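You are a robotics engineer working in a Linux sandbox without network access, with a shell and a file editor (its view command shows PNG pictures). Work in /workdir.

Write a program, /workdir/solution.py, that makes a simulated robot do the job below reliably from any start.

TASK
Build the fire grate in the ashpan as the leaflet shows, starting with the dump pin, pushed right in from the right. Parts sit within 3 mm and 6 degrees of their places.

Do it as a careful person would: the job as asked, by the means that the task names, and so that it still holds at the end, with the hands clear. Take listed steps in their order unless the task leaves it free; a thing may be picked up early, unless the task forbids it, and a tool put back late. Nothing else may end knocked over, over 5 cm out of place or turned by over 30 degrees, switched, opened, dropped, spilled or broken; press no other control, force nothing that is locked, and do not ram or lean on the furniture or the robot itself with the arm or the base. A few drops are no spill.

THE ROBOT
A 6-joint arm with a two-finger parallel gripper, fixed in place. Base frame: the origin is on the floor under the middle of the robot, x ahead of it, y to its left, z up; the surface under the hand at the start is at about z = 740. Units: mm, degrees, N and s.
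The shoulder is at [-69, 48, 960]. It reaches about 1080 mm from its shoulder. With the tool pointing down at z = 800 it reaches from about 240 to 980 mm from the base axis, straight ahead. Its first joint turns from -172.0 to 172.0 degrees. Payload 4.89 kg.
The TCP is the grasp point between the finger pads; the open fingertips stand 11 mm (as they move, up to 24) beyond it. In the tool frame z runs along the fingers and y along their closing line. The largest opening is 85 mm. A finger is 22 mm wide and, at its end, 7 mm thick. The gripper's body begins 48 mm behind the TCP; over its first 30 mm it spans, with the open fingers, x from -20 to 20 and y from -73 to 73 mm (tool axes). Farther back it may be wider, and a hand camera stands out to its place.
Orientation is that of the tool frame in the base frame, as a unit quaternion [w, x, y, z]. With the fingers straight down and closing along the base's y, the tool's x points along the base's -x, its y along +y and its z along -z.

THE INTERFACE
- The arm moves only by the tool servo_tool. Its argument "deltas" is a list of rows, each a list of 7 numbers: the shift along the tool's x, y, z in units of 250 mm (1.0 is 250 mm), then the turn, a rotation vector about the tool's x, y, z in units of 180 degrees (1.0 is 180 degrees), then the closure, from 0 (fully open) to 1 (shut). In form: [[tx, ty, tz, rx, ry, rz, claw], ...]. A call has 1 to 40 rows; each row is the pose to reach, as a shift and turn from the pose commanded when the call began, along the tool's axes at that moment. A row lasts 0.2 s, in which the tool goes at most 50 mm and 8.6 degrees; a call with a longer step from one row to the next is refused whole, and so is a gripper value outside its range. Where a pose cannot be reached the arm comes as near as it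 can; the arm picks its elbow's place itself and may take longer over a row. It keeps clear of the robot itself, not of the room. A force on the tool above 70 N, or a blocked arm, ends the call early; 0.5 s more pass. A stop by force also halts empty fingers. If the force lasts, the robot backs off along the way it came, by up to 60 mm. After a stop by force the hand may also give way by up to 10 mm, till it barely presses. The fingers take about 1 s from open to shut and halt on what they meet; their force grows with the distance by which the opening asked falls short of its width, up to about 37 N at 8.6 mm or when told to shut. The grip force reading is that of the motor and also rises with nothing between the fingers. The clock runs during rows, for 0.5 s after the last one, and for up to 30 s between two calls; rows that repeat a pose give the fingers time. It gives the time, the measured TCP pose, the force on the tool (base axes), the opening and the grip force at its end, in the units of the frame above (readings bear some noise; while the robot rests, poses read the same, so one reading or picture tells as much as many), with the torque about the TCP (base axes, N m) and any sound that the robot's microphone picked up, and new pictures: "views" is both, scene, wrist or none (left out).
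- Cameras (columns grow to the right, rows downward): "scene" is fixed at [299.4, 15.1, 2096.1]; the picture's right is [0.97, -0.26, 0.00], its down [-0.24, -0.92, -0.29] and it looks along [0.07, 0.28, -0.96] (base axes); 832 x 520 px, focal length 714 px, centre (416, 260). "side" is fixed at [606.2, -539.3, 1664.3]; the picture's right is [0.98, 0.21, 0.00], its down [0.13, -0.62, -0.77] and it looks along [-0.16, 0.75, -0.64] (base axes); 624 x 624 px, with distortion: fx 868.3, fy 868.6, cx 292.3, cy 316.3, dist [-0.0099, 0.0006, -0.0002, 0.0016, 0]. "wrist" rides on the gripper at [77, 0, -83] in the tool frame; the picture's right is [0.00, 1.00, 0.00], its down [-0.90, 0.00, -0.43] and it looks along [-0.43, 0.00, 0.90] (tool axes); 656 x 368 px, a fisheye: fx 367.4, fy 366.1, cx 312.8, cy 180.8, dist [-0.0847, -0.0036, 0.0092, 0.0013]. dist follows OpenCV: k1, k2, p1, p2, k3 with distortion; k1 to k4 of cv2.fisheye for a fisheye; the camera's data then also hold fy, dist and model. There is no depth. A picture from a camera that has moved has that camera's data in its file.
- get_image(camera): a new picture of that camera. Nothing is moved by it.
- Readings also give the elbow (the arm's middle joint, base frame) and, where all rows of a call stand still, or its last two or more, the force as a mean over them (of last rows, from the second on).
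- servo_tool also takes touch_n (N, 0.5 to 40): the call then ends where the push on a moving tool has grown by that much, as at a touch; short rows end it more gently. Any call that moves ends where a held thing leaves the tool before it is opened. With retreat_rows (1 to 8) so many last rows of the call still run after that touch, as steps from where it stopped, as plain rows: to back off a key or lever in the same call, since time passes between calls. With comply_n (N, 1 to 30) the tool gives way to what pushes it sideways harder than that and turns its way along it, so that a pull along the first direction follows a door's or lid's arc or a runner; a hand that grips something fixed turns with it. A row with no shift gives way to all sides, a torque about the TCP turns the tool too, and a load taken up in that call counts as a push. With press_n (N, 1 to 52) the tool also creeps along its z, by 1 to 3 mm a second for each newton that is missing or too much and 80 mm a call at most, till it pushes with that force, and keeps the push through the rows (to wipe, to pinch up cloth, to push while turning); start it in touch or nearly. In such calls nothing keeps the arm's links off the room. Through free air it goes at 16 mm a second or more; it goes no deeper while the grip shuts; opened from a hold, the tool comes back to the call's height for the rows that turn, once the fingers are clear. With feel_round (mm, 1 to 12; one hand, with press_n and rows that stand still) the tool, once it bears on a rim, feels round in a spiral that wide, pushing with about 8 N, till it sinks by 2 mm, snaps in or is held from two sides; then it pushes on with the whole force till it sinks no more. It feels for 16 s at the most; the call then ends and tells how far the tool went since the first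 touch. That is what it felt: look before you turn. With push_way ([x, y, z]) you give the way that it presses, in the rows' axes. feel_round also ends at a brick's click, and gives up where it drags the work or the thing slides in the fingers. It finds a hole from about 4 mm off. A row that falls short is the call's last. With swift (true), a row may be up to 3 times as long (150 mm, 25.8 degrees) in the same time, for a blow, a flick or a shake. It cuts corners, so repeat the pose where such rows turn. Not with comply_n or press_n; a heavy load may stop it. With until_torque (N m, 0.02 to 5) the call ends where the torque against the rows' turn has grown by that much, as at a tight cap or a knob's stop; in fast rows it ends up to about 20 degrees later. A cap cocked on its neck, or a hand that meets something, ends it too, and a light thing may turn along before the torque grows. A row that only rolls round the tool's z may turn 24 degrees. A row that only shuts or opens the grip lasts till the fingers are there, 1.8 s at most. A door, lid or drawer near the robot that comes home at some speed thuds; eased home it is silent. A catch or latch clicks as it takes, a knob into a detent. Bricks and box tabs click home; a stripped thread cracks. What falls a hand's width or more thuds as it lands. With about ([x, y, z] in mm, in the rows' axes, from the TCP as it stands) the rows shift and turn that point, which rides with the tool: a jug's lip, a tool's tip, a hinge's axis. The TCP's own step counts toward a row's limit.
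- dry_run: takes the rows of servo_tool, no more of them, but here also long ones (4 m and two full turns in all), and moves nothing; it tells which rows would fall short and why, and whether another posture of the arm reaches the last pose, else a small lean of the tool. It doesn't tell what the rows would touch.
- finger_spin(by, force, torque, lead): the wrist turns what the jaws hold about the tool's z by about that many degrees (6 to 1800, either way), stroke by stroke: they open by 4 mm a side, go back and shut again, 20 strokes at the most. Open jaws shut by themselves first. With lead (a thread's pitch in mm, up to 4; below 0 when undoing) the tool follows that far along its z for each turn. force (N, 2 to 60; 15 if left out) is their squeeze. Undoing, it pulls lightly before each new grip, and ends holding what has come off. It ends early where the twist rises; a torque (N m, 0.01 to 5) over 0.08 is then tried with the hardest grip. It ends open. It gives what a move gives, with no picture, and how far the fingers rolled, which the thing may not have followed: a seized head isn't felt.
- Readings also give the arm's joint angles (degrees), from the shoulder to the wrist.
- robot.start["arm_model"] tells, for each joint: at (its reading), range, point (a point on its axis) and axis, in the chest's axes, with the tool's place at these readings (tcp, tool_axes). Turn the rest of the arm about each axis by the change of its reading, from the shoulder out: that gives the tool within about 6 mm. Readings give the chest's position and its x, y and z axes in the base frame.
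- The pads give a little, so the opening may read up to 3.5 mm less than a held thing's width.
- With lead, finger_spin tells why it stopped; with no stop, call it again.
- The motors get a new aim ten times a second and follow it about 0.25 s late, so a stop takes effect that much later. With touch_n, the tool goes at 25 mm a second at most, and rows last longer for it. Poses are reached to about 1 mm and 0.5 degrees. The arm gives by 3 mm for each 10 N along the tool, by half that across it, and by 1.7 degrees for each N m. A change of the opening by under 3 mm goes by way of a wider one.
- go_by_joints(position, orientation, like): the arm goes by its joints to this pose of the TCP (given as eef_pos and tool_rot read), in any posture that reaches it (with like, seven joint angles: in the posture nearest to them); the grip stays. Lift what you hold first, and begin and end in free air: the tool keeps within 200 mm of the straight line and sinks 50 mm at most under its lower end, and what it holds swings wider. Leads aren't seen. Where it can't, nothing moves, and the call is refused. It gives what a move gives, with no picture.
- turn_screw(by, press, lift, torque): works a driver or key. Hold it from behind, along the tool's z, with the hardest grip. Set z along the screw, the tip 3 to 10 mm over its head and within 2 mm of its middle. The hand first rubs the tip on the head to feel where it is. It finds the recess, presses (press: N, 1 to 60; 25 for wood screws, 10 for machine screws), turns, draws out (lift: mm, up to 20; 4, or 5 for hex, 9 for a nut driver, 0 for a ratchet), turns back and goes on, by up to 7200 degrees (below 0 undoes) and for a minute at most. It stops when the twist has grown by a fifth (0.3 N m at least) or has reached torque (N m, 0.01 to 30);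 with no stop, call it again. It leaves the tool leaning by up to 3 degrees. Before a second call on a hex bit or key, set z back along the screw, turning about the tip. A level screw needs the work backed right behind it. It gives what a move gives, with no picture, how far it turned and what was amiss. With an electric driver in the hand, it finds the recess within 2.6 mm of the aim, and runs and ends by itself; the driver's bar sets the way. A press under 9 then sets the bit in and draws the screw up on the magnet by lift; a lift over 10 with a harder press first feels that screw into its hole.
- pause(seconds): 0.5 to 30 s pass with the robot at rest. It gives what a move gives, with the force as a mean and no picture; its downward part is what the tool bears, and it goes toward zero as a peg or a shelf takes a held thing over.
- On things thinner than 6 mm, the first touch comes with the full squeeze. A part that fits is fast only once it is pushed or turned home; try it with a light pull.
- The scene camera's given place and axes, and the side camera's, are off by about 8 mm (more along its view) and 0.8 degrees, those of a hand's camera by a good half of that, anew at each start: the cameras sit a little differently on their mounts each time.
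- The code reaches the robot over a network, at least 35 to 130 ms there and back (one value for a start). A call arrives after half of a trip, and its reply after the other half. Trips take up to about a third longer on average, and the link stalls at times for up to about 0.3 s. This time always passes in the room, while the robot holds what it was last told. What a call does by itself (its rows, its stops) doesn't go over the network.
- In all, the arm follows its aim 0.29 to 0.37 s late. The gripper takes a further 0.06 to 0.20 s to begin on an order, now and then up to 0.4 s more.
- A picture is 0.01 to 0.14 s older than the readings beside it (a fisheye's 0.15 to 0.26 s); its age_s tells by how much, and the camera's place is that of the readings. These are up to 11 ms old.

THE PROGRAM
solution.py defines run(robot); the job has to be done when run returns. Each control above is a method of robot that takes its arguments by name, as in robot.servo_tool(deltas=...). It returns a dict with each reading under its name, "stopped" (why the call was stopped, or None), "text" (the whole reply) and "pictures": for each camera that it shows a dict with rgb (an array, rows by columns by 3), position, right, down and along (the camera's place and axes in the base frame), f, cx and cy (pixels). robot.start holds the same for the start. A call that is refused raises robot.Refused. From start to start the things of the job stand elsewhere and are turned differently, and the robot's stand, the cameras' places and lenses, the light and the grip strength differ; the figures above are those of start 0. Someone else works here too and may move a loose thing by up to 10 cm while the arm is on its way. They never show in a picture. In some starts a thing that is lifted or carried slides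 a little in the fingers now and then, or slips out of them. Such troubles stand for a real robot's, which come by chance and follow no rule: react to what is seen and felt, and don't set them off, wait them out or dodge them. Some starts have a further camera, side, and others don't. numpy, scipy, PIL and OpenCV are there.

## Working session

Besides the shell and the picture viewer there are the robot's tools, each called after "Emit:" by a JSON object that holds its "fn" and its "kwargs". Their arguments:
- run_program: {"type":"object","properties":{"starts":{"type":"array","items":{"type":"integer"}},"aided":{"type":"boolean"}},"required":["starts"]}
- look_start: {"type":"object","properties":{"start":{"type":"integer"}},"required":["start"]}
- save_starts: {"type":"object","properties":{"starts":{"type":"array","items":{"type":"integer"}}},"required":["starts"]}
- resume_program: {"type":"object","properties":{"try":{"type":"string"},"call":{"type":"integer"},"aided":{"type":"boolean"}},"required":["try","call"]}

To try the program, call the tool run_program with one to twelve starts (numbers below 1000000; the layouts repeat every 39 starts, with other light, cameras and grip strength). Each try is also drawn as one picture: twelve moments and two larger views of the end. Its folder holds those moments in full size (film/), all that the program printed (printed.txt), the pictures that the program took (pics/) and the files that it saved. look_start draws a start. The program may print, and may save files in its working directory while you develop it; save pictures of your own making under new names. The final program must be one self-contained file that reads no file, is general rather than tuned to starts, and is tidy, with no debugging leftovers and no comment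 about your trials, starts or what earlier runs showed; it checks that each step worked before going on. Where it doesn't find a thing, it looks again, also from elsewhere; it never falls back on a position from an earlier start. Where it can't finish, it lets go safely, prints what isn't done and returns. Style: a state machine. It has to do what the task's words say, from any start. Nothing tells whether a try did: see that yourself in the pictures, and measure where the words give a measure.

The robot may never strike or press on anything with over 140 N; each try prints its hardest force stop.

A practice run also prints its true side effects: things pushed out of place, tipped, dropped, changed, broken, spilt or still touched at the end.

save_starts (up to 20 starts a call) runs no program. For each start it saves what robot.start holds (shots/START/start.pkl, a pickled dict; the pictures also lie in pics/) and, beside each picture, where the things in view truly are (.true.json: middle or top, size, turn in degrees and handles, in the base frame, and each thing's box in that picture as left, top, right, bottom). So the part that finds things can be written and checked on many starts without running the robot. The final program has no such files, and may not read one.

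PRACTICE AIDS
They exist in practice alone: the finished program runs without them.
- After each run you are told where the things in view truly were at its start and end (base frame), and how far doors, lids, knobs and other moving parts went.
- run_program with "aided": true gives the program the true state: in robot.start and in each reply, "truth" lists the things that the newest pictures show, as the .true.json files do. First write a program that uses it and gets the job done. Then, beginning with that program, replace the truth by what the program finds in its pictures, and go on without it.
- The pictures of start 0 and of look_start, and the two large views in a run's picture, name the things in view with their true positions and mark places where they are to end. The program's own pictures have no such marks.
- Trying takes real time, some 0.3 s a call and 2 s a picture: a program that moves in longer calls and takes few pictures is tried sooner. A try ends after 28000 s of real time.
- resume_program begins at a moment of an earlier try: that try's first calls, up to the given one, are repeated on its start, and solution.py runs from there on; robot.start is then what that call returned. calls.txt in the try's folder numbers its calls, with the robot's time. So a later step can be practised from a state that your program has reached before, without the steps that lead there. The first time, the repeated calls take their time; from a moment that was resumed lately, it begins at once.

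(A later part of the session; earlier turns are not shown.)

```bash
cd /workdir && wc -l src/*.py && cat build.sh && cat src/a_geom.py src/b_kit.py
```

```text
  271 src/a_geom.py
   96 src/b_kit.py
  245 src/c_vision.py
  232 src/d_find.py
  172 src/e_arm.py
  270 src/f_plan.py
  372 src/g_job.py
 1658 total
#!/bin/bash
# build.sh [dev files...]  -> solution.py
cd /workdir; cat src/[a-z]_*.py "$@" > solution.py; python3 -m py_compile solution.py && wc -l solution.py
"""Builds the fire grate in its ashpan, in the order of the leaflet.

The work is planned in the kit's frame: the origin lies on the table under the middle of the
ashpan, x points to its right, y to its back and z up. Units are mm, degrees and N.
"""
import itertools
from collections import Counter
from contextlib import suppress
from dataclasses import dataclass, field, replace
from enum import Enum, auto
from functools import cached_property, lru_cache

import cv2
import numpy as np
from scipy.spatial.transform import Rotation

# ---------------------------------------------------------------------------------- geometry

X, Y, Z = np.eye(3)


def turn(axis, degrees):
    return Rotation.from_rotvec(np.asarray(axis, float) * degrees, degrees=True).as_matrix()


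def pose(position=(0, 0, 0), rotation=np.eye(3)):
    matrix = np.eye(4)
    matrix[:3, :3], matrix[:3, 3] = rotation, position
    return matrix


def inverse(matrix):
    return pose(-matrix[:3, :3].T @ matrix[:3, 3], matrix[:3, :3].T)


def apply(matrix, points):
    return np.asarray(points, float) @ matrix[:3, :3].T + matrix[:3, 3]


def shifted(matrix, shift):
    return pose(shift) @ matrix


def twisted(matrix, twist):
    """The pose after a shift and a rotation vector, both along its own axes."""
    return matrix @ pose(twist[:3], Rotation.from_rotvec(twist[3:], degrees=True).as_matrix())


def twist_between(first, second):
    step = inverse(first) @ second
    return np.r_[step[:3, 3], Rotation.from_matrix(step[:3, :3]).as_rotvec(degrees=True)]


def length(vectors):
    return np.sqrt(dot(vectors, vectors))


def unit(vectors):
    return vectors / np.maximum(length(vectors), 1e-9)[..., None]


def dot(first, second):
    return np.einsum("...i,...i", first, second)


def heading(vector):
    return np.degrees(np.arctan2(vector[1], vector[0]))


def wrapped(degrees):
    return (degrees + 180.0) % 360.0 - 180.0


class Prism:
    """A polygon drawn out along one axis; its corners are given in the other two axes."""

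    def __init__(self, corners, axis, low, high):
        corners = np.array(corners, float)
        following = np.roll(corners, -1, 0)
        if np.sum(corners[:, 0] * following[:, 1] - corners[:, 1] * following[:, 0]) < 0:
            corners = corners[::-1]
        self.corners, self.sides = corners, np.roll(corners, -1, 0) - corners
        self.axis, self.plane = axis, [k for k in range(3) if k != axis]
        self.low = self.lift(corners.min(0), min(low, high))
        self.high = self.lift(corners.max(0), max(low, high))
        self.middle = (self.low + self.high) / 2
        self.is_box = len(corners) == 4 and not self.sides.prod(1).any()

    def lift(self, flat, height):
        points = np.empty(np.shape(flat)[:-1] + (3,))
        points[..., self.plane], points[..., self.axis] = flat, height
        return points

    def encloses(self, flat):
        offset = flat[:, None] - self.corners
        spans = (offset[..., 1] < 0) != (offset[..., 1] < self.sides[:, 1])
        side = offset[..., 0] * self.sides[:, 1] - offset[..., 1] * self.sides[:, 0]
        return (spans & (side * self.sides[:, 1] < 0)).sum(1) % 2 == 1

    def distance(self, points):
        """Signed distance of points; beyond 15 mm it is that of the bounding box."""
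        beyond = abs(np.asfortranarray(points) - self.middle) - (self.high - self.middle)
        result = length(np.maximum(beyond, 0)) + np.minimum(beyond.max(1), 0)
        near = result < 15
        if not self.is_box and near.any():
            flat = points[near][:, self.plane]
            offset = flat[:, None] - self.corners
            share = np.clip(dot(offset, self.sides) / dot(self.sides, self.sides), 0, 1)
            across = length(offset - share[..., None] * self.sides).min(1)
            both = np.c_[np.where(self.encloses(flat), -across, across), beyond[near, self.axis]]
            result[near] = length(np.maximum(both, 0)) + np.minimum(both.max(1), 0)
        return result

    def entry(self, origin, rays):
        """The multiple of each ray at which it enters the prism, or infinity."""
        rays = np.asfortranarray(rays)
        first, second = (self.low - origin) / rays, (self.high - origin) / rays
        start = np.maximum(np.minimum(first, second).max(1), 0)
        end = np.maximum(first, second).min(1)
        result = np.where(start < end, start, np.inf)
        hit = start < end
        if not self.is_box and hit.any():
            start, end, flat = start[hit], end[hit], rays[hit][:, self.plane]
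            offset = self.corners - origin[self.plane]
            cross = flat[:, :1] * self.sides[:, 1] - flat[:, 1:] * self.sides[:, 0] + 1e-12
            at = (offset[:, 0] * self.sides[:, 1] - offset[:, 1] * self.sides[:, 0]) / cross
            share = (offset[:, 0] * flat[:, 1:] - offset[:, 1] * flat[:, :1]) / cross
            valid = (share >= 0) & (share <= 1) & (at >= start[:, None]) & (at <= end[:, None])
            inside = self.encloses(origin[self.plane] + flat * (start[:, None] + 1e-6))
            result[hit] = np.where(inside, start, np.where(valid, at, np.inf).min(1))
        return result

    def edges(self, step):
        """Rows of point, tangent and the normals of the two faces that meet there."""
        along = np.eye(3)[self.axis]
        low, high = self.low[self.axis], self.high[self.axis]
        tangents = self.lift(unit(self.sides), 0)
        normals = self.lift(unit(self.sides)[:, ::-1] * (1, -1), 0)
        rows = []
        for k, corner in enumerate(self.corners):
            for share in spread(length(self.sides[k]), step):
                flat = corner + share * self.sides[k]
                rows.append((self.lift(flat, low), tangents[k], normals[k], -along))
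                rows.append((self.lift(flat, high), tangents[k], normals[k], along))
            for share in spread(high - low, step):
                point = self.lift(corner, low + share * (high - low))
                rows.append((point, along, normals[k - 1], normals[k]))
        return np.array(rows)

    def skin(self, step):
        """Points on the surface, no farther apart than about the step."""
        low, high = self.low[self.axis], self.high[self.axis]
        rim = np.array([corner + share * side for corner, side in zip(self.corners, self.sides)
                        for share in np.arange(0, 1, step / max(length(side), step))])
        grid = lattice(self.low[self.plane], self.high[self.plane], step)
        caps = grid[self.encloses(grid)]
        heights = np.linspace(low, high, int(np.ceil((high - low) / step)) + 1)
        return np.vstack([self.lift(rim, height) for height in heights]
                         + [self.lift(caps, low), self.lift(caps, high)])


def spread(span, step):
    """Evenly spaced shares of a span, none if it is too short to be seen."""
    count = max(round(span / step), 1) if span > 2 else 0
    return (np.arange(count) + 0.5) / max(count, 1)


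def lattice(low, high, step):
    axes = [a + (b - a) * spread(max(b - a, 3), step) for a, b in zip(low, high)]
    return np.stack(np.meshgrid(*axes), -1).reshape(-1, len(axes))


def box(xs, ys, zs):
    return Prism([(xs[0], ys[0]), (xs[1], ys[0]), (xs[1], ys[1]), (xs[0], ys[1])], 2, *zs)


def circle(centre, radius, count=16):
    angles = 2 * np.pi * np.arange(count) / count
    return np.c_[np.cos(angles), np.sin(angles)] * radius + centre


def mirrored(half):
    return list(half) + [(-u, v) for u, v in reversed(half) if u]


class Shape:
    """A union of prisms; those after the first may have a trim colour, and holes add their rims."""

    def __init__(self, prisms, colour=None, trim=None, holes=(), step=4.0):
        self.prisms, self.colour, self.trim, self.holes, self.step = prisms, colour, trim, holes, step
        self.low = np.min([prism.low for prism in prisms], 0)
        self.high = np.max([prism.high for prism in prisms], 0)
        self.bounds, self.middle = box(*zip(self.low, self.high)), (self.low + self.high) / 2

    def distance(self, points):
        result = self.bounds.distance(points)
        near = result < 15
        if near.any():
            points = np.asfortranarray(points[near])
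            result[near] = np.min([prism.distance(points) for prism in self.prisms], 0)
        return result

    def entry(self, origin, rays):
        rays = rays + 1e-9
        result = self.bounds.entry(origin, rays)
        hit = np.isfinite(result)
        if hit.any():
            result[hit] = np.min([prism.entry(origin, rays[hit]) for prism in self.prisms], 0)
        return result

    @cached_property
    def skin(self):
        return np.vstack([prism.skin(max(self.step, min(prism.high - prism.low) / 5)) for prism in self.prisms])

    @cached_property
    def cores(self):
        """Each colour of the shape, with some points well inside a piece of that colour."""
        cores = {}
        for colour, prism in zip([self.colour] + [self.trim] * bool(self.trim), self.prisms):
            points = lattice(prism.low, prism.high, 1.5)
            depth = prism.distance(points)
            points = points[depth < 0.6 * depth.min()]
            cores[colour] = points[np.linspace(0, len(points) - 1, 53).astype(int)]
        return cores

    @cached_property
    def edges(self):
        """Rows of point, tangent and two face normals, without the seams, and their colours."""
        rows = []
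        for prism in self.prisms:
            edges = prism.edges(self.step)
            point, _, first, second = edges.transpose(1, 0, 2)
            a, b, c = (np.zeros(len(edges), bool) for _ in range(3))
            for other in self.prisms:
                if other is not prism:
                    a |= other.distance(point + 0.2 * (first - second)) < 0
                    b |= other.distance(point + 0.2 * (second - first)) < 0
                    c |= other.distance(point + 0.2 * (first + second)) < 0
            edges[a & c, 2] *= -1
            edges[b & c, 3] *= -1
            rows.append(edges[~(a | b | c) | (c & (a != b))])
        for centre, normal, radius in self.holes:
            for u, v in circle((0, 0), 1, 12):
                outward = u * np.roll(normal, 1) + v * np.roll(normal, 2)
                rows.append([(centre + radius * outward, np.cross(normal, outward), normal, -outward)])
        colours = np.full(sum(map(len, rows)), self.trim or self.colour)
        colours[:len(rows[0])] = self.colour
        return np.vstack(rows), colours


@dataclass(eq=False)
class Body:
    """A shape at a pose."""
    shape: Shape
    pose: np.ndarray = field(default_factory=pose)

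    def distance(self, points):
        return self.shape.distance(apply(inverse(self.pose), points))

    def entry(self, origin, rays):
        return self.shape.entry(apply(inverse(self.pose), origin), rays @ self.pose[:3, :3])

    @property
    def skin(self):
        return apply(self.pose, self.shape.skin)

    @property
    def middle(self):
        return apply(self.pose, self.shape.middle)


# ----------------------------------------------------------------------------------- the kit

# The tint of each colour is log(red / green) and log(blue / green), less those of the table.
# Brown counts as red.
GREEN, WOOD, GREY, BRASS, RED = range(5)
TINTS = np.float32([(0, 0), (0.42, -0.16), (0.18, 0.15), (0.38, -0.45), (0.58, -0.15)])

RIM = 58.0
SLOT_Y = 45.0
HOLE = np.array([63.3, -SLOT_Y, 27.0])
NOTCH_X = np.arange(-42.0, 43.0, 12.0)
RACK_X, RACK_Y, RAIL_TOP = np.arange(-340.0, -129.0, 30.0), -35.0, 23.0


def notches(places, width, mouth, floor, top):
    """The corners of a top edge with chamfered notches, from right to left."""
    half = [(mouth / 2, top), (width / 2, top - 3), (width / 2, floor)]
    return [(place + u, v) for place in sorted(places, reverse=True) for u, v in mirrored(half)]


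def ashpan_shape():
    side = ([(-77.5, 8), (77.5, 8), (77.5, RIM)] + notches([SLOT_Y], 6.7, 11, 30, RIM)
            + notches([-SLOT_Y], 6.7, 11, 18, RIM) + [(-77.5, RIM)])
    prisms = [box((-52, 52), (-71.5, 71.5), (8, 11)), box((-52, 52), (71.5, 77.5), (8, RIM)),
              box((-52, 52), (-77.5, -71.5), (8, 17)), box((-52, 52), (-77.5, -71.5), (41.5, RIM))]
    for k in (-1, 1):
        prisms += [Prism(side, 0, k * 52, k * 58),
                   box((k * 27.2, k * 52), (-77.5, -71.5), (17, 41.5)),
                   box((k * 58, k * 62), (-57, -33), (10.4, 56)),
                   box((k * 58, k * 71), (38.2, 62), (11, 57.6)),
                   Prism(circle((k * 64, 50), 2.9, 12), 2, 57.6, 70),
                   box((k * 29, k * 42), (-84.6, -81.4), (8, 49.3)),
                   box((k * 35.6, k * 42), (-81.4, -77.5), (8, 49.3))]
    return Shape(prisms, GREY)


def wooden_shapes():
    rail = ([(-355, 6), (-115, 6), (-115, RAIL_TOP)] + notches(RACK_X, 8.4, 11, 16, RAIL_TOP)
            + [(-355, RAIL_TOP)])
    post = [(-117, 5), (-93, 5), (-93, 22)] + notches([-105], 8, 13, 15, 22) + [(-117, 22)]
    lugs = [box((x - 5, x + 5), (y + k * slot / 2, y + k * (slot / 2 + 5)), (5.8, 16))
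            for x in (159, 211) for y, slot in ((30, 7), (75, 7), (120, 4)) for k in (-1, 1)]
    return [Shape([box((-76, 76), (-94, 86), (0, 7.8))], WOOD),
            Shape([box((-357, -113), (-95, 25), (0, 5.8)), Prism(rail, 1, -83, -77),
                   Prism(rail, 1, 7, 13)], WOOD),
            Shape([box((135, 235), (13, 137), (0, 5.8)), *lugs], WOOD),
            Shape([box((112, 228), (-119, -91), (0, 4.8)), Prism(post, 0, 119, 125),
                   Prism(post, 0, 215, 221)], WOOD)]


ASHPAN = Body(ashpan_shape())
BOARDS = [Body(shape) for shape in wooden_shapes()]
LEAFLET = Body(Shape([Prism([(-103, 0), (103, 0), (103, 272), (60, 272)], 0, -216, 216)]), pose((0, 282, 0)))
TABLE = Body(Shape([box((-580, 900), (-408, 385), (-50, 0))]))
# The walls, and the larger things of the kit next to this one.
ROOM = Body(Shape([box((-900, -590), (-900, 900), (0, 900)), box((-900, 900), (395, 900), (0, 900)),
                   box((415, 900), (170, 395), (0, 280)), box((420, 900), (-110, 170), (0, 90))]))
FIXTURES = [ASHPAN, *BOARDS, LEAFLET, ROOM]

# Every part has its length along x and its thickness along y, and stands on z = 0.
BELLY = [(30, 0), (40, 6), (64.5, 6), (70, 11.5)]
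FIRE_BAR = Shape([Prism(mirrored(BELLY + [(70, 28)]), 1, -3.5, 3.5)], GREY, step=3)
SIDE_BAR = Shape([Prism(mirrored(BELLY + [(70, 28), (61.5, 37)]), 1, -3.5, 3.5)], RED, step=3)
BEARER = Shape([Prism([(-57.4, 2), (-55.4, 0), (55.4, 0), (57.4, 2), (57.4, 26)]
                      + notches(NOTCH_X, 8.4, 11, 16, 26) + [(-57.4, 26)], 1, -3, 3)], GREY, step=3)
DAMPER = Shape([Prism(mirrored([(32.5, 0), (34.8, 2.5), (34.8, 47), (12, 47), (12, 66)]), 1, -1.5, 1.5),
                Prism(circle((0, 55), 7), 1, -12.5, -6.5), Prism(circle((0, 55), 3), 1, -6.5, -1.5)],
               RED, BRASS, step=3)
ARCH = Shape([Prism(mirrored([(0, 39.2), (15, 38.3), (30, 35.3), (44, 30), (48.5, 26.6), (51.6, 22),
                              (51.6, 1.6), (71, 1.6), (71, 0), (50, 0), (50, 21.5), (47.3, 25.5),
                              (43.2, 28.6), (29.6, 33.8), (14.8, 36.7), (0, 37.6)]), 1, -17, 17)],
             GREY, holes=[((x, 0, 1.6), Z, 3.4) for x in (-64, 64)], step=3)
# The pin's origin is on its axis, where the shaft meets the head; its tip lies at x = -133.
PIN = Shape([Prism(circle((0, 0), 3, 12), 0, -133, 0), Prism(circle((0, 0), 8, 24), 0, 0, 18)],
            GREY, BRASS, step=2)


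def fingertip(opening):
    """How far the fingertips stand beyond the TCP."""
    return float(np.interp(opening, (0, 17, 34, 50, 68, 85), (24, 24.1, 23.1, 20.8, 16.8, 11)))


@lru_cache(maxsize=None)
def hand_shape(opening, margin=0.0):
    """The gripper and its camera in the tool's frame; the first two prisms are the pads."""
    half, tip = opening / 2, fingertip(opening)
    pieces = [(11, half, half + 7.5, tip - 38, tip), (8, half + 7, half + 13, tip - 38, tip - 12),
              (20, half, half + 15, tip - 62, tip - 37), (15, half, half + 33, tip - 65, tip - 44),
              (20, 0, max(half + 33, 63), -105, tip - 62), (38, 0, 38, -150, -72), (50, 0, 50, -300, -150)]
    prisms = [box((-x - margin, x + margin), (k * (inner - margin), k * (outer + margin)), (back, front + margin))
              for x, inner, outer, back, front in pieces for k in (-1, 1)]
    if not margin:
        prisms += [box((55, 102), (-22, 22), (-122, -68)), box((-68, -35), (-35, 35), (-160, -90))]
    return Shape(prisms, step=5)
```

```bash
cd /workdir && cat src/c_vision.py src/d_find.py
```

```text
# ------------------------------------------------------------------------------------ vision

class View:
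    """A picture, with the pose of the camera that took it and the colour class of each pixel."""

    def __init__(self, picture, table_tint=None, opening=0.0):
        self.focal = np.array([picture["f"], picture.get("fy", picture["f"])])
        self.centre = np.array([picture["cx"], picture["cy"]])
        self.model, self.distortion = picture.get("model"), np.array(picture.get("dist", np.zeros(5)))
        self.pose = pose(picture["position"], np.c_[picture["right"], picture["down"], picture["along"]])
        self.tool, self.hand, self.opening = None, [], opening
        rgb = np.asarray(picture["rgb"], np.float32)
        self.image = cv2.GaussianBlur(rgb, (0, 0), 0.6)
        smooth = cv2.GaussianBlur(rgb, (0, 0), 0.8) + 6
        chroma = np.log(smooth[..., [0, 2]] / smooth[..., [1]])
        if table_tint is None:
            green = chroma[(chroma[..., 0] < -0.04) & (chroma[..., 1] < 0) & (chroma.sum(2) < -0.17)]
            table_tint = np.median(green, 0) if len(green) else np.float32((-0.16, -0.2))
        self.table_tint = table_tint
        chroma = np.minimum(chroma - table_tint, np.float32((0.8, 1)))
        gaps = np.array([length(chroma - tint) ** 2 for tint in TINTS])
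        odds = np.exp((gaps.min(0) - gaps) / 0.008)
        self.shares = odds / odds.sum(0)

    def place(self, tool, mount):
        """Sets a wrist view's pose from that of the tool in the kit's frame."""
        self.pose = tool @ mount
        self.hand = [Body(hand_shape(round(self.opening), 1.0), tool)]

    def project(self, points):
        x, y, z = np.moveaxis(apply(inverse(self.pose), points), -1, 0)
        if self.model == "fisheye":
            radius = np.maximum(np.hypot(x, y), 1e-9)
            angle = np.minimum(np.arctan2(radius, z), 1.4)
            scale = angle * np.polyval([*self.distortion[::-1], 1], angle ** 2) / radius
        else:
            z = np.maximum(z, 1.0)
            scale = (1 + self.distortion[0] * np.minimum((x * x + y * y) / z ** 2, 1)) / z
        return (np.stack([x * scale, y * scale], -1) * self.focal + self.centre).astype(np.float32)

    def shows(self, points, blockers=(), border=4):
        """Which of the points lie in the picture with nothing in front of them."""
        pixels, size = self.project(points), np.array(self.image.shape[1::-1])
        seen = ((pixels > border) & (pixels < size - border)).all(1)
        rays = points - self.pose[:3, 3]
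        seen &= unit(rays) @ self.pose[:3, 2] > 0.5
        for blocker in [*self.hand, *blockers]:
            seen[seen] = (blocker.entry(self.pose[:3, 3], rays[seen]) - 1) * length(rays[seen]) > -1.0
        return seen


def sample(image, pixels):
    """The image at a grid of pixels, zero outside."""
    pixels = np.asarray(pixels, np.float32)
    return cv2.remap(image, pixels[..., 0], pixels[..., 1], cv2.INTER_LINEAR)


def pick(image, pixels):
    """The image at a list of pixels, zero outside."""
    column, row = np.clip(pixels + 1.5, 0, np.add(image.shape[::-1], 1)).astype(int).T
    return np.pad(image, 1)[row, column]


def outline(body, eye):
    """The body's edges as seen from a place: points, tangents, outward normals, colours.

    The colour is that inside a silhouette edge, and zero at an edge between two visible faces.
    """
    (edges, colours), eye = body.shape.edges, apply(inverse(body.pose), eye)
    point, tangent, first, second = edges.transpose(1, 0, 2)
    ray = unit(eye - point)
    a, b = dot(first, ray), dot(second, ray)
    silhouette = a * b < 0
    keep = silhouette | ((np.minimum(a, b) > 0.15) & (dot(first, second) < 0.7))
    keep &= length(np.cross(ray, tangent)) > 0.3
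    if body.shape is PIN:
        keep &= silhouette & (colours == BRASS)
    rotation = body.pose[:3, :3].T
    return (apply(body.pose, point[keep]), tangent[keep] @ rotation, (first + second)[keep] @ rotation,
            (colours * silhouette)[keep])


@dataclass
class Matches:
    """Edge points, with the way across each edge in pixels per mm and the picture's edge along it."""
    points: np.ndarray
    across: np.ndarray
    offset: np.ndarray
    weight: np.ndarray
    silhouette: np.ndarray

    def slopes(self, frame):
        """How the offsets change with a twist along the axes of a frame."""
        rotation = frame[:3, :3]
        lever = np.cross(self.points - frame[:3, 3], self.across)
        return np.hstack([self.across @ rotation, np.radians(lever @ rotation)])


NO_MATCHES = Matches(np.zeros((0, 3)), np.zeros((0, 3)), np.zeros(0), np.zeros(0), np.zeros(0, bool))


def match_edges(view, body, blockers, reach):
    """Looks for each visible edge of the body within so many pixels of where it should be."""
    eye = view.pose[:3, 3]
    points, tangents, outward, colours = outline(body, eye)
    seen = view.shows(points, [body, *blockers], 4 + reach)
    if reach > 4:
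        seen &= colours > 0
    points, tangents, outward, colours = points[seen], tangents[seen], outward[seen], colours[seen]
    if not len(points):
        return NO_MATCHES
    across = unit(np.cross(points - eye, tangents))
    across *= np.where(dot(across, outward) < 0, -1, 1)[:, None]
    pixel_size = length(points - eye)[:, None] / view.focal[0]
    pixels = view.project(points)
    out = view.project(points + across * pixel_size) - pixels
    along = unit(view.project(points + tangents) - pixels)
    steps = np.arange(-np.ceil(reach) - 2.5, np.ceil(reach) + 2.6, 0.5)
    grid = pixels[:, None] + out[:, None] * steps[:, None]
    profile = np.mean([sample(view.image, grid + k * along[:, None]) for k in (-2, -1, 0, 1, 2)], 0)
    slope = length(profile[:, 2:] - profile[:, :-2]) / np.sqrt(profile[:, 1:-1].mean(2) + 20)
    before, peak, after = slope[:, 3:-5], slope[:, 4:-4], slope[:, 5:-3]
    steps = steps[5:-5]
    score = ((peak > before) & (peak >= after) & (peak > 0.35)) * np.minimum(peak, 2.5) ** 0.5
    score = score * np.exp(-(steps / reach) ** 2)
    silhouette = colours > 0
    for colour in np.unique(colours[silhouette]):
        rows = colours == colour
        share = np.mean([sample(view.shares[colour], grid[rows] + k * along[rows, None]) for k in (-2, 0, 2)], 0)
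        score[rows] *= (0.02 + share[:, 1:-9]) * (1.15 - share[:, 10:])
    best = np.arange(len(points)), score.argmax(1)
    refined = 0.25 * (before[best] - after[best]) / (before[best] - 2 * peak[best] + after[best] - 1e-9)
    weight = np.minimum(score[best] * np.exp((steps[best[1]] / reach) ** 2), 1)
    return Matches(points, across / pixel_size, steps[best[1]] + np.clip(refined, -0.5, 0.5), weight, silhouette)


def match_shaft(view, pin, blockers, reach):
    """Looks for the middle of the pin's shaft, whose sides mirror the table."""
    eye, axis = view.pose[:3, 3], pin.pose[:3, 0]
    points = apply(pin.pose, np.outer(np.arange(-123, -3, 1.5), X))
    points = points[view.shows(points + 3.2 * unit(eye - points), [pin, *blockers], 12)]
    if not len(points):
        return NO_MATCHES
    pixel_size = length(points - eye)[:, None] / view.focal[0]
    across, pixels = unit(np.cross(points - eye, axis)), view.project(points)
    out = view.project(points + across * pixel_size) - pixels
    steps = (3 / pixel_size + reach + 1) * np.linspace(-1, 1, 41)
    grey = sample(view.shares[GREY], pixels[:, None] + out[:, None] * steps[..., None])
    width = grey.sum(1) * (steps[:, 1] - steps[:, 0]) * pixel_size[:, 0]
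    weight = np.clip(np.minimum(width - 1, 9 - width) / 2, 0, 1)
    offset = dot(grey, steps) / (grey.sum(1) + 1e-6)
    return Matches(points, across / pixel_size, offset, weight, width < 9)


def robust_step(slopes, offset, weight, reach, gap, slack):
    """The step that best explains the offsets, given that the prior guess lies at the gap."""
    step, noise = np.zeros(slopes.shape[1]), 1.0 + 0.3 * reach
    for width in reach * np.array([1.5, 1, 0.7, 0.5, 0.5, 0.5]):
        trust = weight / (1 + ((offset - slopes @ step) / width) ** 2) ** 2 / noise ** 2
        weighted = slopes.T * trust
        step = np.linalg.solve(weighted @ slopes + np.diag(slack ** -2.0), weighted @ offset + gap / slack ** 2)
    return step


def joined(matches):
    return Matches(*(np.concatenate(column) for column in zip(*(vars(m).values() for m in matches))))


def fit(body, views, blockers, slack, reaches=(7, 5, 3, 2, 1.5)):
    """Moves the body onto its edges in the views; gives the share of its outline that fits.

    The slack tells how far off the body may be along and about its own axes.
    """
    guess, slack = body.pose, np.array(slack, float)
    matchers = [match_edges] + [match_shaft] * (body.shape is PIN)
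    for reach in reaches:
        found = joined([match(view, body, blockers, reach) for view in views for match in matchers])
        slopes = found.slopes(body.pose)
        step = robust_step(slopes, found.offset, found.weight, reach, twist_between(body.pose, guess), slack)
        body.pose = twisted(body.pose, step)
    close = (abs(found.offset - slopes @ step) < 1.0) * np.minimum(found.weight / 0.12, 1)
    return close[found.silhouette].sum() / max(found.silhouette.sum(), 25)


def calibrate(views, kit, mount, reaches):
    """Fits the kit's pose and the wrist camera's mount to the fixtures in the views."""
    slack = np.array([30, 30, 0.001, 0.001, 0.001, 5, 8, 8, 16, 1, 1, 1])
    for reach in reaches:
        slopes, matches = [], []
        for view in views:
            view.place(inverse(kit) @ view.tool, mount)
            for body in BOARDS + [ASHPAN] * (reach < 8):
                matches.append(match_edges(view, body, [ASHPAN] * (body is not ASHPAN), reach))
                slopes.append(np.hstack([matches[-1].slopes(pose()), -matches[-1].slopes(view.pose)]))
        found, slopes = joined(matches), np.vstack(slopes)
        step = robust_step(slopes, found.offset, found.weight, reach, np.zeros(12), slack)
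        kit, mount = twisted(kit, step[:6]), twisted(mount, step[6:])
    for view in views:
        view.place(inverse(kit) @ view.tool, mount)
    return kit, mount, np.average(abs(found.offset - slopes @ step) < 0.7, weights=found.weight + 1e-9)


def plan_grid(low, high, step, height):
    xs, ys = np.meshgrid(np.arange(low[0], high[0], step), np.arange(low[1], high[1], step))
    return np.stack([xs, ys, np.full(xs.shape, float(height))], -1)


def match_plan(plan, grid, pattern, reach, yaws):
    """The pose at which a pattern, a function of points, fits a plan best, and its score."""
    step, best = grid[0, 1, 0] - grid[0, 0, 0], (pose(), 0.0)
    half = step * round(reach / step)
    points = plan_grid((-half, -half), (half + 1, half + 1), step, 0)
    for yaw in yaws:
        template = pattern(points.reshape(-1, 3) @ turn(Z, yaw)).reshape(points.shape[:2])
        scores = cv2.filter2D(plan, -1, template.astype(np.float32), borderType=cv2.BORDER_CONSTANT)
        _, score, _, (column, row) = cv2.minMaxLoc(scores)
        if score > best[1]:
            best = pose(grid[row, column], turn(Z, yaw)), score
    return best


def find_kit(view, around, span, step, yaws):
    """Finds the pattern of the wooden boards on the table; gives the kit's pose and a score."""
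    def boards(points):
        gap = np.min([board.distance(points + 3 * Z) for board in BOARDS], 0)
        wooden = (gap < 0) & (ASHPAN.distance(points + 10 * Z) > 0)
        return (wooden - 0.5 * (~wooden & (gap < 14))) / wooden.sum()

    grid = plan_grid(around[:2] - span, around[:2] + span, step, around[2] + 8)
    wood = sample(cv2.GaussianBlur(view.shares[WOOD] + view.shares[RED], (0, 0), 1), view.project(grid))
    kit, score = match_plan(wood, grid, boards, 385, yaws)
    return shifted(kit, -8 * Z), score


def find_leaflet(views):
    """Finds the front of the leaflet's stand by the bare table around it."""
    def front(points):
        gap = np.maximum(abs(points[:, 0]) - 210, -96.5 - points[:, 1])
        band = (abs(gap) < 12) & (points[:, 1] < 20)
        return band * np.sign(gap) * 2 / band.sum()

    grid = plan_grid((-400, 40), (400, 420), 3, 0)
    bare = np.max([sample(view.shares[GREEN], view.project(grid)) for view in views], 0)
    return match_plan(bare, grid, front, 260, np.arange(-16, 17, 2))

# ------------------------------------------------------------------------- finding the parts

SURE, LIKELY = 0.68, 0.4
NARROW, WIDE = 10.0, 30.0
# How each part may lie in a narrow or a wide strip of the plan: a roll, then a turn about z.
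STANDING, FLAT = [(0, 0), (180, 0)], [(90, 0), (-90, 0)]
RESTS = {FIRE_BAR: {NARROW: STANDING, WIDE: FLAT},
         SIDE_BAR: {NARROW: STANDING, WIDE: FLAT},
         PIN: {NARROW: [(0, 0), (0, 180)]},
         ARCH: {WIDE: STANDING + FLAT},
         BEARER: {NARROW: STANDING, WIDE: FLAT},
         DAMPER: {NARROW: [(0, 0), (0, 180)], WIDE: list(itertools.product((90, -90), range(0, 360, 30)))}}


def near(bodies, point, reach):
    return [body for body in bodies if body.distance(point[None])[0] < reach]


def clearance(points, bodies):
    """The least distance of the points from the bodies and the table."""
    return min([points[:, 2].min()] + [body.distance(points).min() for body in bodies])


def upper_side(part):
    """That one of the part's axes, y or z with either sign, which points up."""
    return max((Z, -Z, Y, -Y), key=lambda side: part.pose[2, :3] @ side)


def examine(body, views, bodies, slack=(8, 8, 8, 8, 6, 6), reaches=(9, 6, 4, 2.5, 1.5)):
    """Fits the body to the views that show it best; gives how well its outline and colours fit."""
    blockers = near([other for other in bodies if other is not body], body.middle, 130)
    points = body.skin[::len(body.shape.skin) // 25]
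    merits = [view.shows(points, blockers).mean() / length(view.pose[:3, 3] - body.middle) for view in views]
    chosen = [views[k] for k in np.argsort(merits)[::-1][:5] if merits[k] > 0]
    if not chosen:
        return 0.0
    merit = fit(body, chosen, blockers, slack, reaches)
    for colour, core in body.shape.cores.items():
        points = apply(body.pose, core)
        shares = [pick(view.shares[colour], view.project(points[view.shows(points, blockers)])) for view in chosen]
        means = [share.mean() for share in shares if len(share) > 5] or [1.0]
        merit *= min(np.percentile(means, 60) / (0.5 if colour == BRASS else 0.8), 1)
    return merit


def levelled(part):
    """The part, laid level on the table with the same side up."""
    swing = Rotation.align_vectors(Z, part.pose[:3, :3] @ upper_side(part))[0].as_matrix()
    place = pose(part.middle, swing @ part.pose[:3, :3]) @ pose(-part.shape.middle)
    return Body(part.shape, shifted(place, -Z * apply(place, part.shape.skin)[:, 2].min()))


def refine(part, views, bodies):
    """The part as the views show it, and its merit; a pose in which it can rest is preferred."""
    middle, others, fits = pose(part.shape.middle), near(bodies, part.middle, 90), []
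    for slide, roll, pitch in [(0, 0, 0), (-8, 0, 0), (8, 0, 0), (0, 16, 0), (0, -16, 0), (0, 0, 7), (0, 0, -7)]:
        step = pose(slide * X, turn(X, roll) @ turn(Y, pitch))
        guess = Body(part.shape, shifted(part.pose, 0.8 * abs(pitch) * Z) @ middle @ step @ inverse(middle))
        fits.append((guess, examine(guess, views, bodies, (5, 4, 3, 4, 3, 3)) - 0.04 * bool(roll or pitch)))
        if not roll and not pitch and part.skin[:, 2].min() < 4 and part.shape not in (PIN, DAMPER):
            level, fixed = levelled(guess), abs(upper_side(guess))
            fits.append((level, examine(level, views, bodies, np.r_[5 - 5 * fixed, 3 * fixed] + 1e-3) + 0.08))
    merits = [merit + 0.06 * min(clearance(body.skin, others) + 1, 0) for body, merit in fits]
    return fits[int(np.argmax(merits))][0], max(merits)


def confirm(part, views, bodies):
    """The part as the views show it, and its merit; it is looked for more widely unless it fits well."""
    seen = Body(part.shape, part.pose)
    merit = examine(seen, views, bodies, (2,) * 6, (4, 2.5, 1.5))
    if merit > (0.5 if part.shape is BEARER else 0.62):
        return seen, merit
    other, other_merit = refine(part, views, bodies)
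    return (other, other_merit) if other_merit > merit + 0.1 else (seen, merit)


def hull(views, low, high):
    """The points of a box that no view shows against the bare table or a bare board."""
    points = lattice(low, high, 3.3).astype(np.float32)
    for view in views:
        bare = cv2.erode(view.shares[GREEN] + view.shares[WOOD], np.ones((3, 3)))
        points = points[pick(bare, view.project(points)) < 0.5]
    return points


def unexplained(points, colour, views, bodies):
    """Those of the points that have the colour in two views where no known body accounts for it."""
    matches = np.array([pick(view.shares[colour], view.project(points)) > 0.5 for view in views])
    keep = matches.sum(0) >= 2
    for body in bodies:
        keep[keep] = body.distance(points[keep]) > 2.5
    points, matches = points[keep].astype(float), matches[:, keep]
    alike = [body for body in bodies if body.shape.colour in (colour, None)]
    for view, match in zip(views, matches):
        eye = view.pose[:3, 3]
        match[match] = np.isfinite(TABLE.entry(eye, points[match] - eye))
        for body in [*view.hand, *alike]:
            match[match] = np.isinf(body.entry(eye, points[match] - eye))
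    return points[matches.sum(0) >= 2]


def blobs(points):
    """The points, split into groups that hang together in the plan, the largest first."""
    if not len(points):
        return []
    cells = ((points[:, :2] - points[:, :2].min(0)) // 6).astype(int)
    plan = np.zeros(cells.max(0) + 1, np.uint8)
    plan[tuple(cells.T)] = 1
    count, labels = cv2.connectedComponents(cv2.dilate(plan, np.ones((2, 2))))
    groups = [points[labels[tuple(cells.T)] == k] for k in range(1, count)]
    large = [group for group in groups if len(group) >= 25 and length(np.ptp(group[:, :2], axis=0)) > 48]
    return sorted(large, key=len, reverse=True)


def strip(points, span, width):
    """The frame of the strip that holds most of the points, and which points lie in it."""
    best = 0, 0, 0
    for yaw in range(0, 180, 2):
        flat = points[:, :2] @ turn(Z, yaw)[:2, :2]
        cells = ((flat - flat.min(0)) // 2).astype(int)
        counts = np.zeros(cells.max(0) + 1, np.float32)
        np.add.at(counts, tuple(cells.T), 1)
        sums = cv2.boxFilter(counts, -1, (int(width // 2) | 1, int(span // 2) | 1), normalize=False,
                             borderType=cv2.BORDER_CONSTANT)
        if sums.max() > best[0]:
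            best = sums.max(), yaw, flat.min(0) + 2 * np.argwhere(sums == sums.max())[0] + 1
    flat = points[:, :2] @ turn(Z, best[1])[:2, :2]
    inside = (abs(flat - best[2]) < (span / 2 + 6, width / 2 + 3)).all(1)
    along = flat[inside, 0] - (flat[inside, 0].min() + flat[inside, 0].max()) / 2
    slope, middle = np.linalg.lstsq(np.c_[along, np.ones(len(along))], points[inside], rcond=None)[0]
    pitch = np.degrees(np.arcsin(unit(slope)[2]))
    return pose(middle, turn(Z, heading(slope)) @ turn(Y, -pitch * (abs(pitch) > 7))), inside


def lowered(body, bodies):
    """The body, moved up or down to where it rests on something."""
    points, others = body.skin, near(bodies, body.middle, 90)
    lift = next((z for z in np.arange(-points[:, 2].min(), 25) if clearance(points + z * Z, others) > -1.5), 0)
    return Body(body.shape, shifted(body.pose, lift * Z))


def slid_onto_brass(pin, views):
    """The pin, moved along its length to where its head looks most like brass."""
    places = [pin.pose @ pose((slide, 0, 0)) for slide in np.arange(-70, 70, 3.5)]
    heads = np.array([apply(place, PIN.cores[BRASS]) for place in places])
    brass = sum(sample(view.shares[BRASS], view.project(heads)).mean(1) for view in views)
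    return Body(PIN, places[brass.argmax()])


def proposals(points, shapes, views, bodies):
    """Rounds of parts that might account for the points, the likeliest round first."""
    strips = lru_cache(None)(lambda span, width: strip(points, span, width))
    for level, slide, side in [(1, 0, 0), (0, 0, 0), (1, -1, 0), (1, 1, 0), (1, 0, -6), (1, 0, 6)]:
        guesses = []
        for shape in shapes:
            for width, rests in RESTS[shape].items():
                frame, inside = strips(76 if shape is DAMPER else 144, width)
                spare = (shape.high[0] - shape.low[0] - np.ptp(points[inside] @ frame[:3, 0])) / 2
                if slide and abs(spare) < 6:
                    continue
                frame = pose(frame[:3, 3], turn(Z, heading(frame[:, 0]))) if level else frame
                frame = frame @ pose((slide * spare, side, 0))
                for roll, yaw in rests:
                    body = Body(shape, frame @ pose(rotation=turn(Z, yaw) @ turn(X, roll)) @ pose(-shape.middle))
                    body = lowered(body, bodies) if level else body
                    guesses.append(slid_onto_brass(body, views) if shape is PIN else body)
        yield guesses


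def identify(points, shapes, views, bodies):
    """The part that best accounts for a group of points, and its merit."""
    best = None, 0.0
    for guesses in proposals(points, shapes, views, bodies):
        for body in guesses:
            if np.sum(body.distance(points) < 4) < 15:
                continue
            merit = examine(body, views, bodies)
            if merit > best[1] and -3.5 < clearance(body.skin, near(bodies, body.middle, 90)) < 4:
                best = body, merit
        if best[1] > SURE:
            break
    return best


def search(points, wanted, views, bodies):
    """Parts of one colour that account for the points, the best fitting first."""
    found, groups = [], blobs(points)
    for _ in range(16):
        sure = Counter(body.shape for merit, body in found if merit > SURE)
        missing = wanted - Counter(body.shape for _, body in found)
        if not groups or not wanted - sure or not missing and len(groups[0]) < 300:
            break
        group, known = groups.pop(0), bodies + [body for _, body in found]
        body, merit = identify(group, list(wanted - sure), views, known)
        if merit > LIKELY:
            found.append((merit, body))
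            rest = unexplained(group, body.shape.colour, views, known + [body])
        else:
            rest = group[~strip(group, 144, NARROW)[1]]
        groups = sorted(groups + blobs(rest), key=len, reverse=True)
    return [body for _, body in sorted(found, key=lambda entry: -entry[0])]


def find_parts(views, shapes, guesses, bodies):
    """Finds parts of the shapes, first among the guesses and then anywhere on the table."""
    found, wanted, points = [], Counter(shapes), hull(views, (-580, -380, 0), (430, 370, 80))

    def accept(body):
        core = apply(body.pose, body.shape.cores[body.shape.colour])
        if wanted[body.shape] and all(np.mean(other.distance(core) < 0) < 0.15 for other in bodies + found):
            wanted[body.shape] -= 1
            found.append(body)

    for guess in guesses:
        if wanted[guess.shape] and np.sum(guess.distance(points) < 1) > 40:
            body, merit = confirm(guess, views, bodies + found)
            if merit > LIKELY:
                accept(body)
    for colour in (RED, GREY):
        alike = Counter(shape for shape in wanted.elements() if shape.colour == colour)
        if alike:
            for body in search(unexplained(points, colour, views, bodies + found), alike, views, bodies + found):
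                accept(body)
    return found


def stored_parts():
    """Parts as they would stand in the rack and on the stand."""
    bars = [Body(shape, pose((x, RACK_Y, 10), turn(Z, 90))) for shape in (SIDE_BAR, FIRE_BAR) for x in RACK_X]
    return bars + [Body(shape, pose((185, y, 6))) for shape, y in ((DAMPER, 120), (BEARER, 75), (BEARER, 30))]
```

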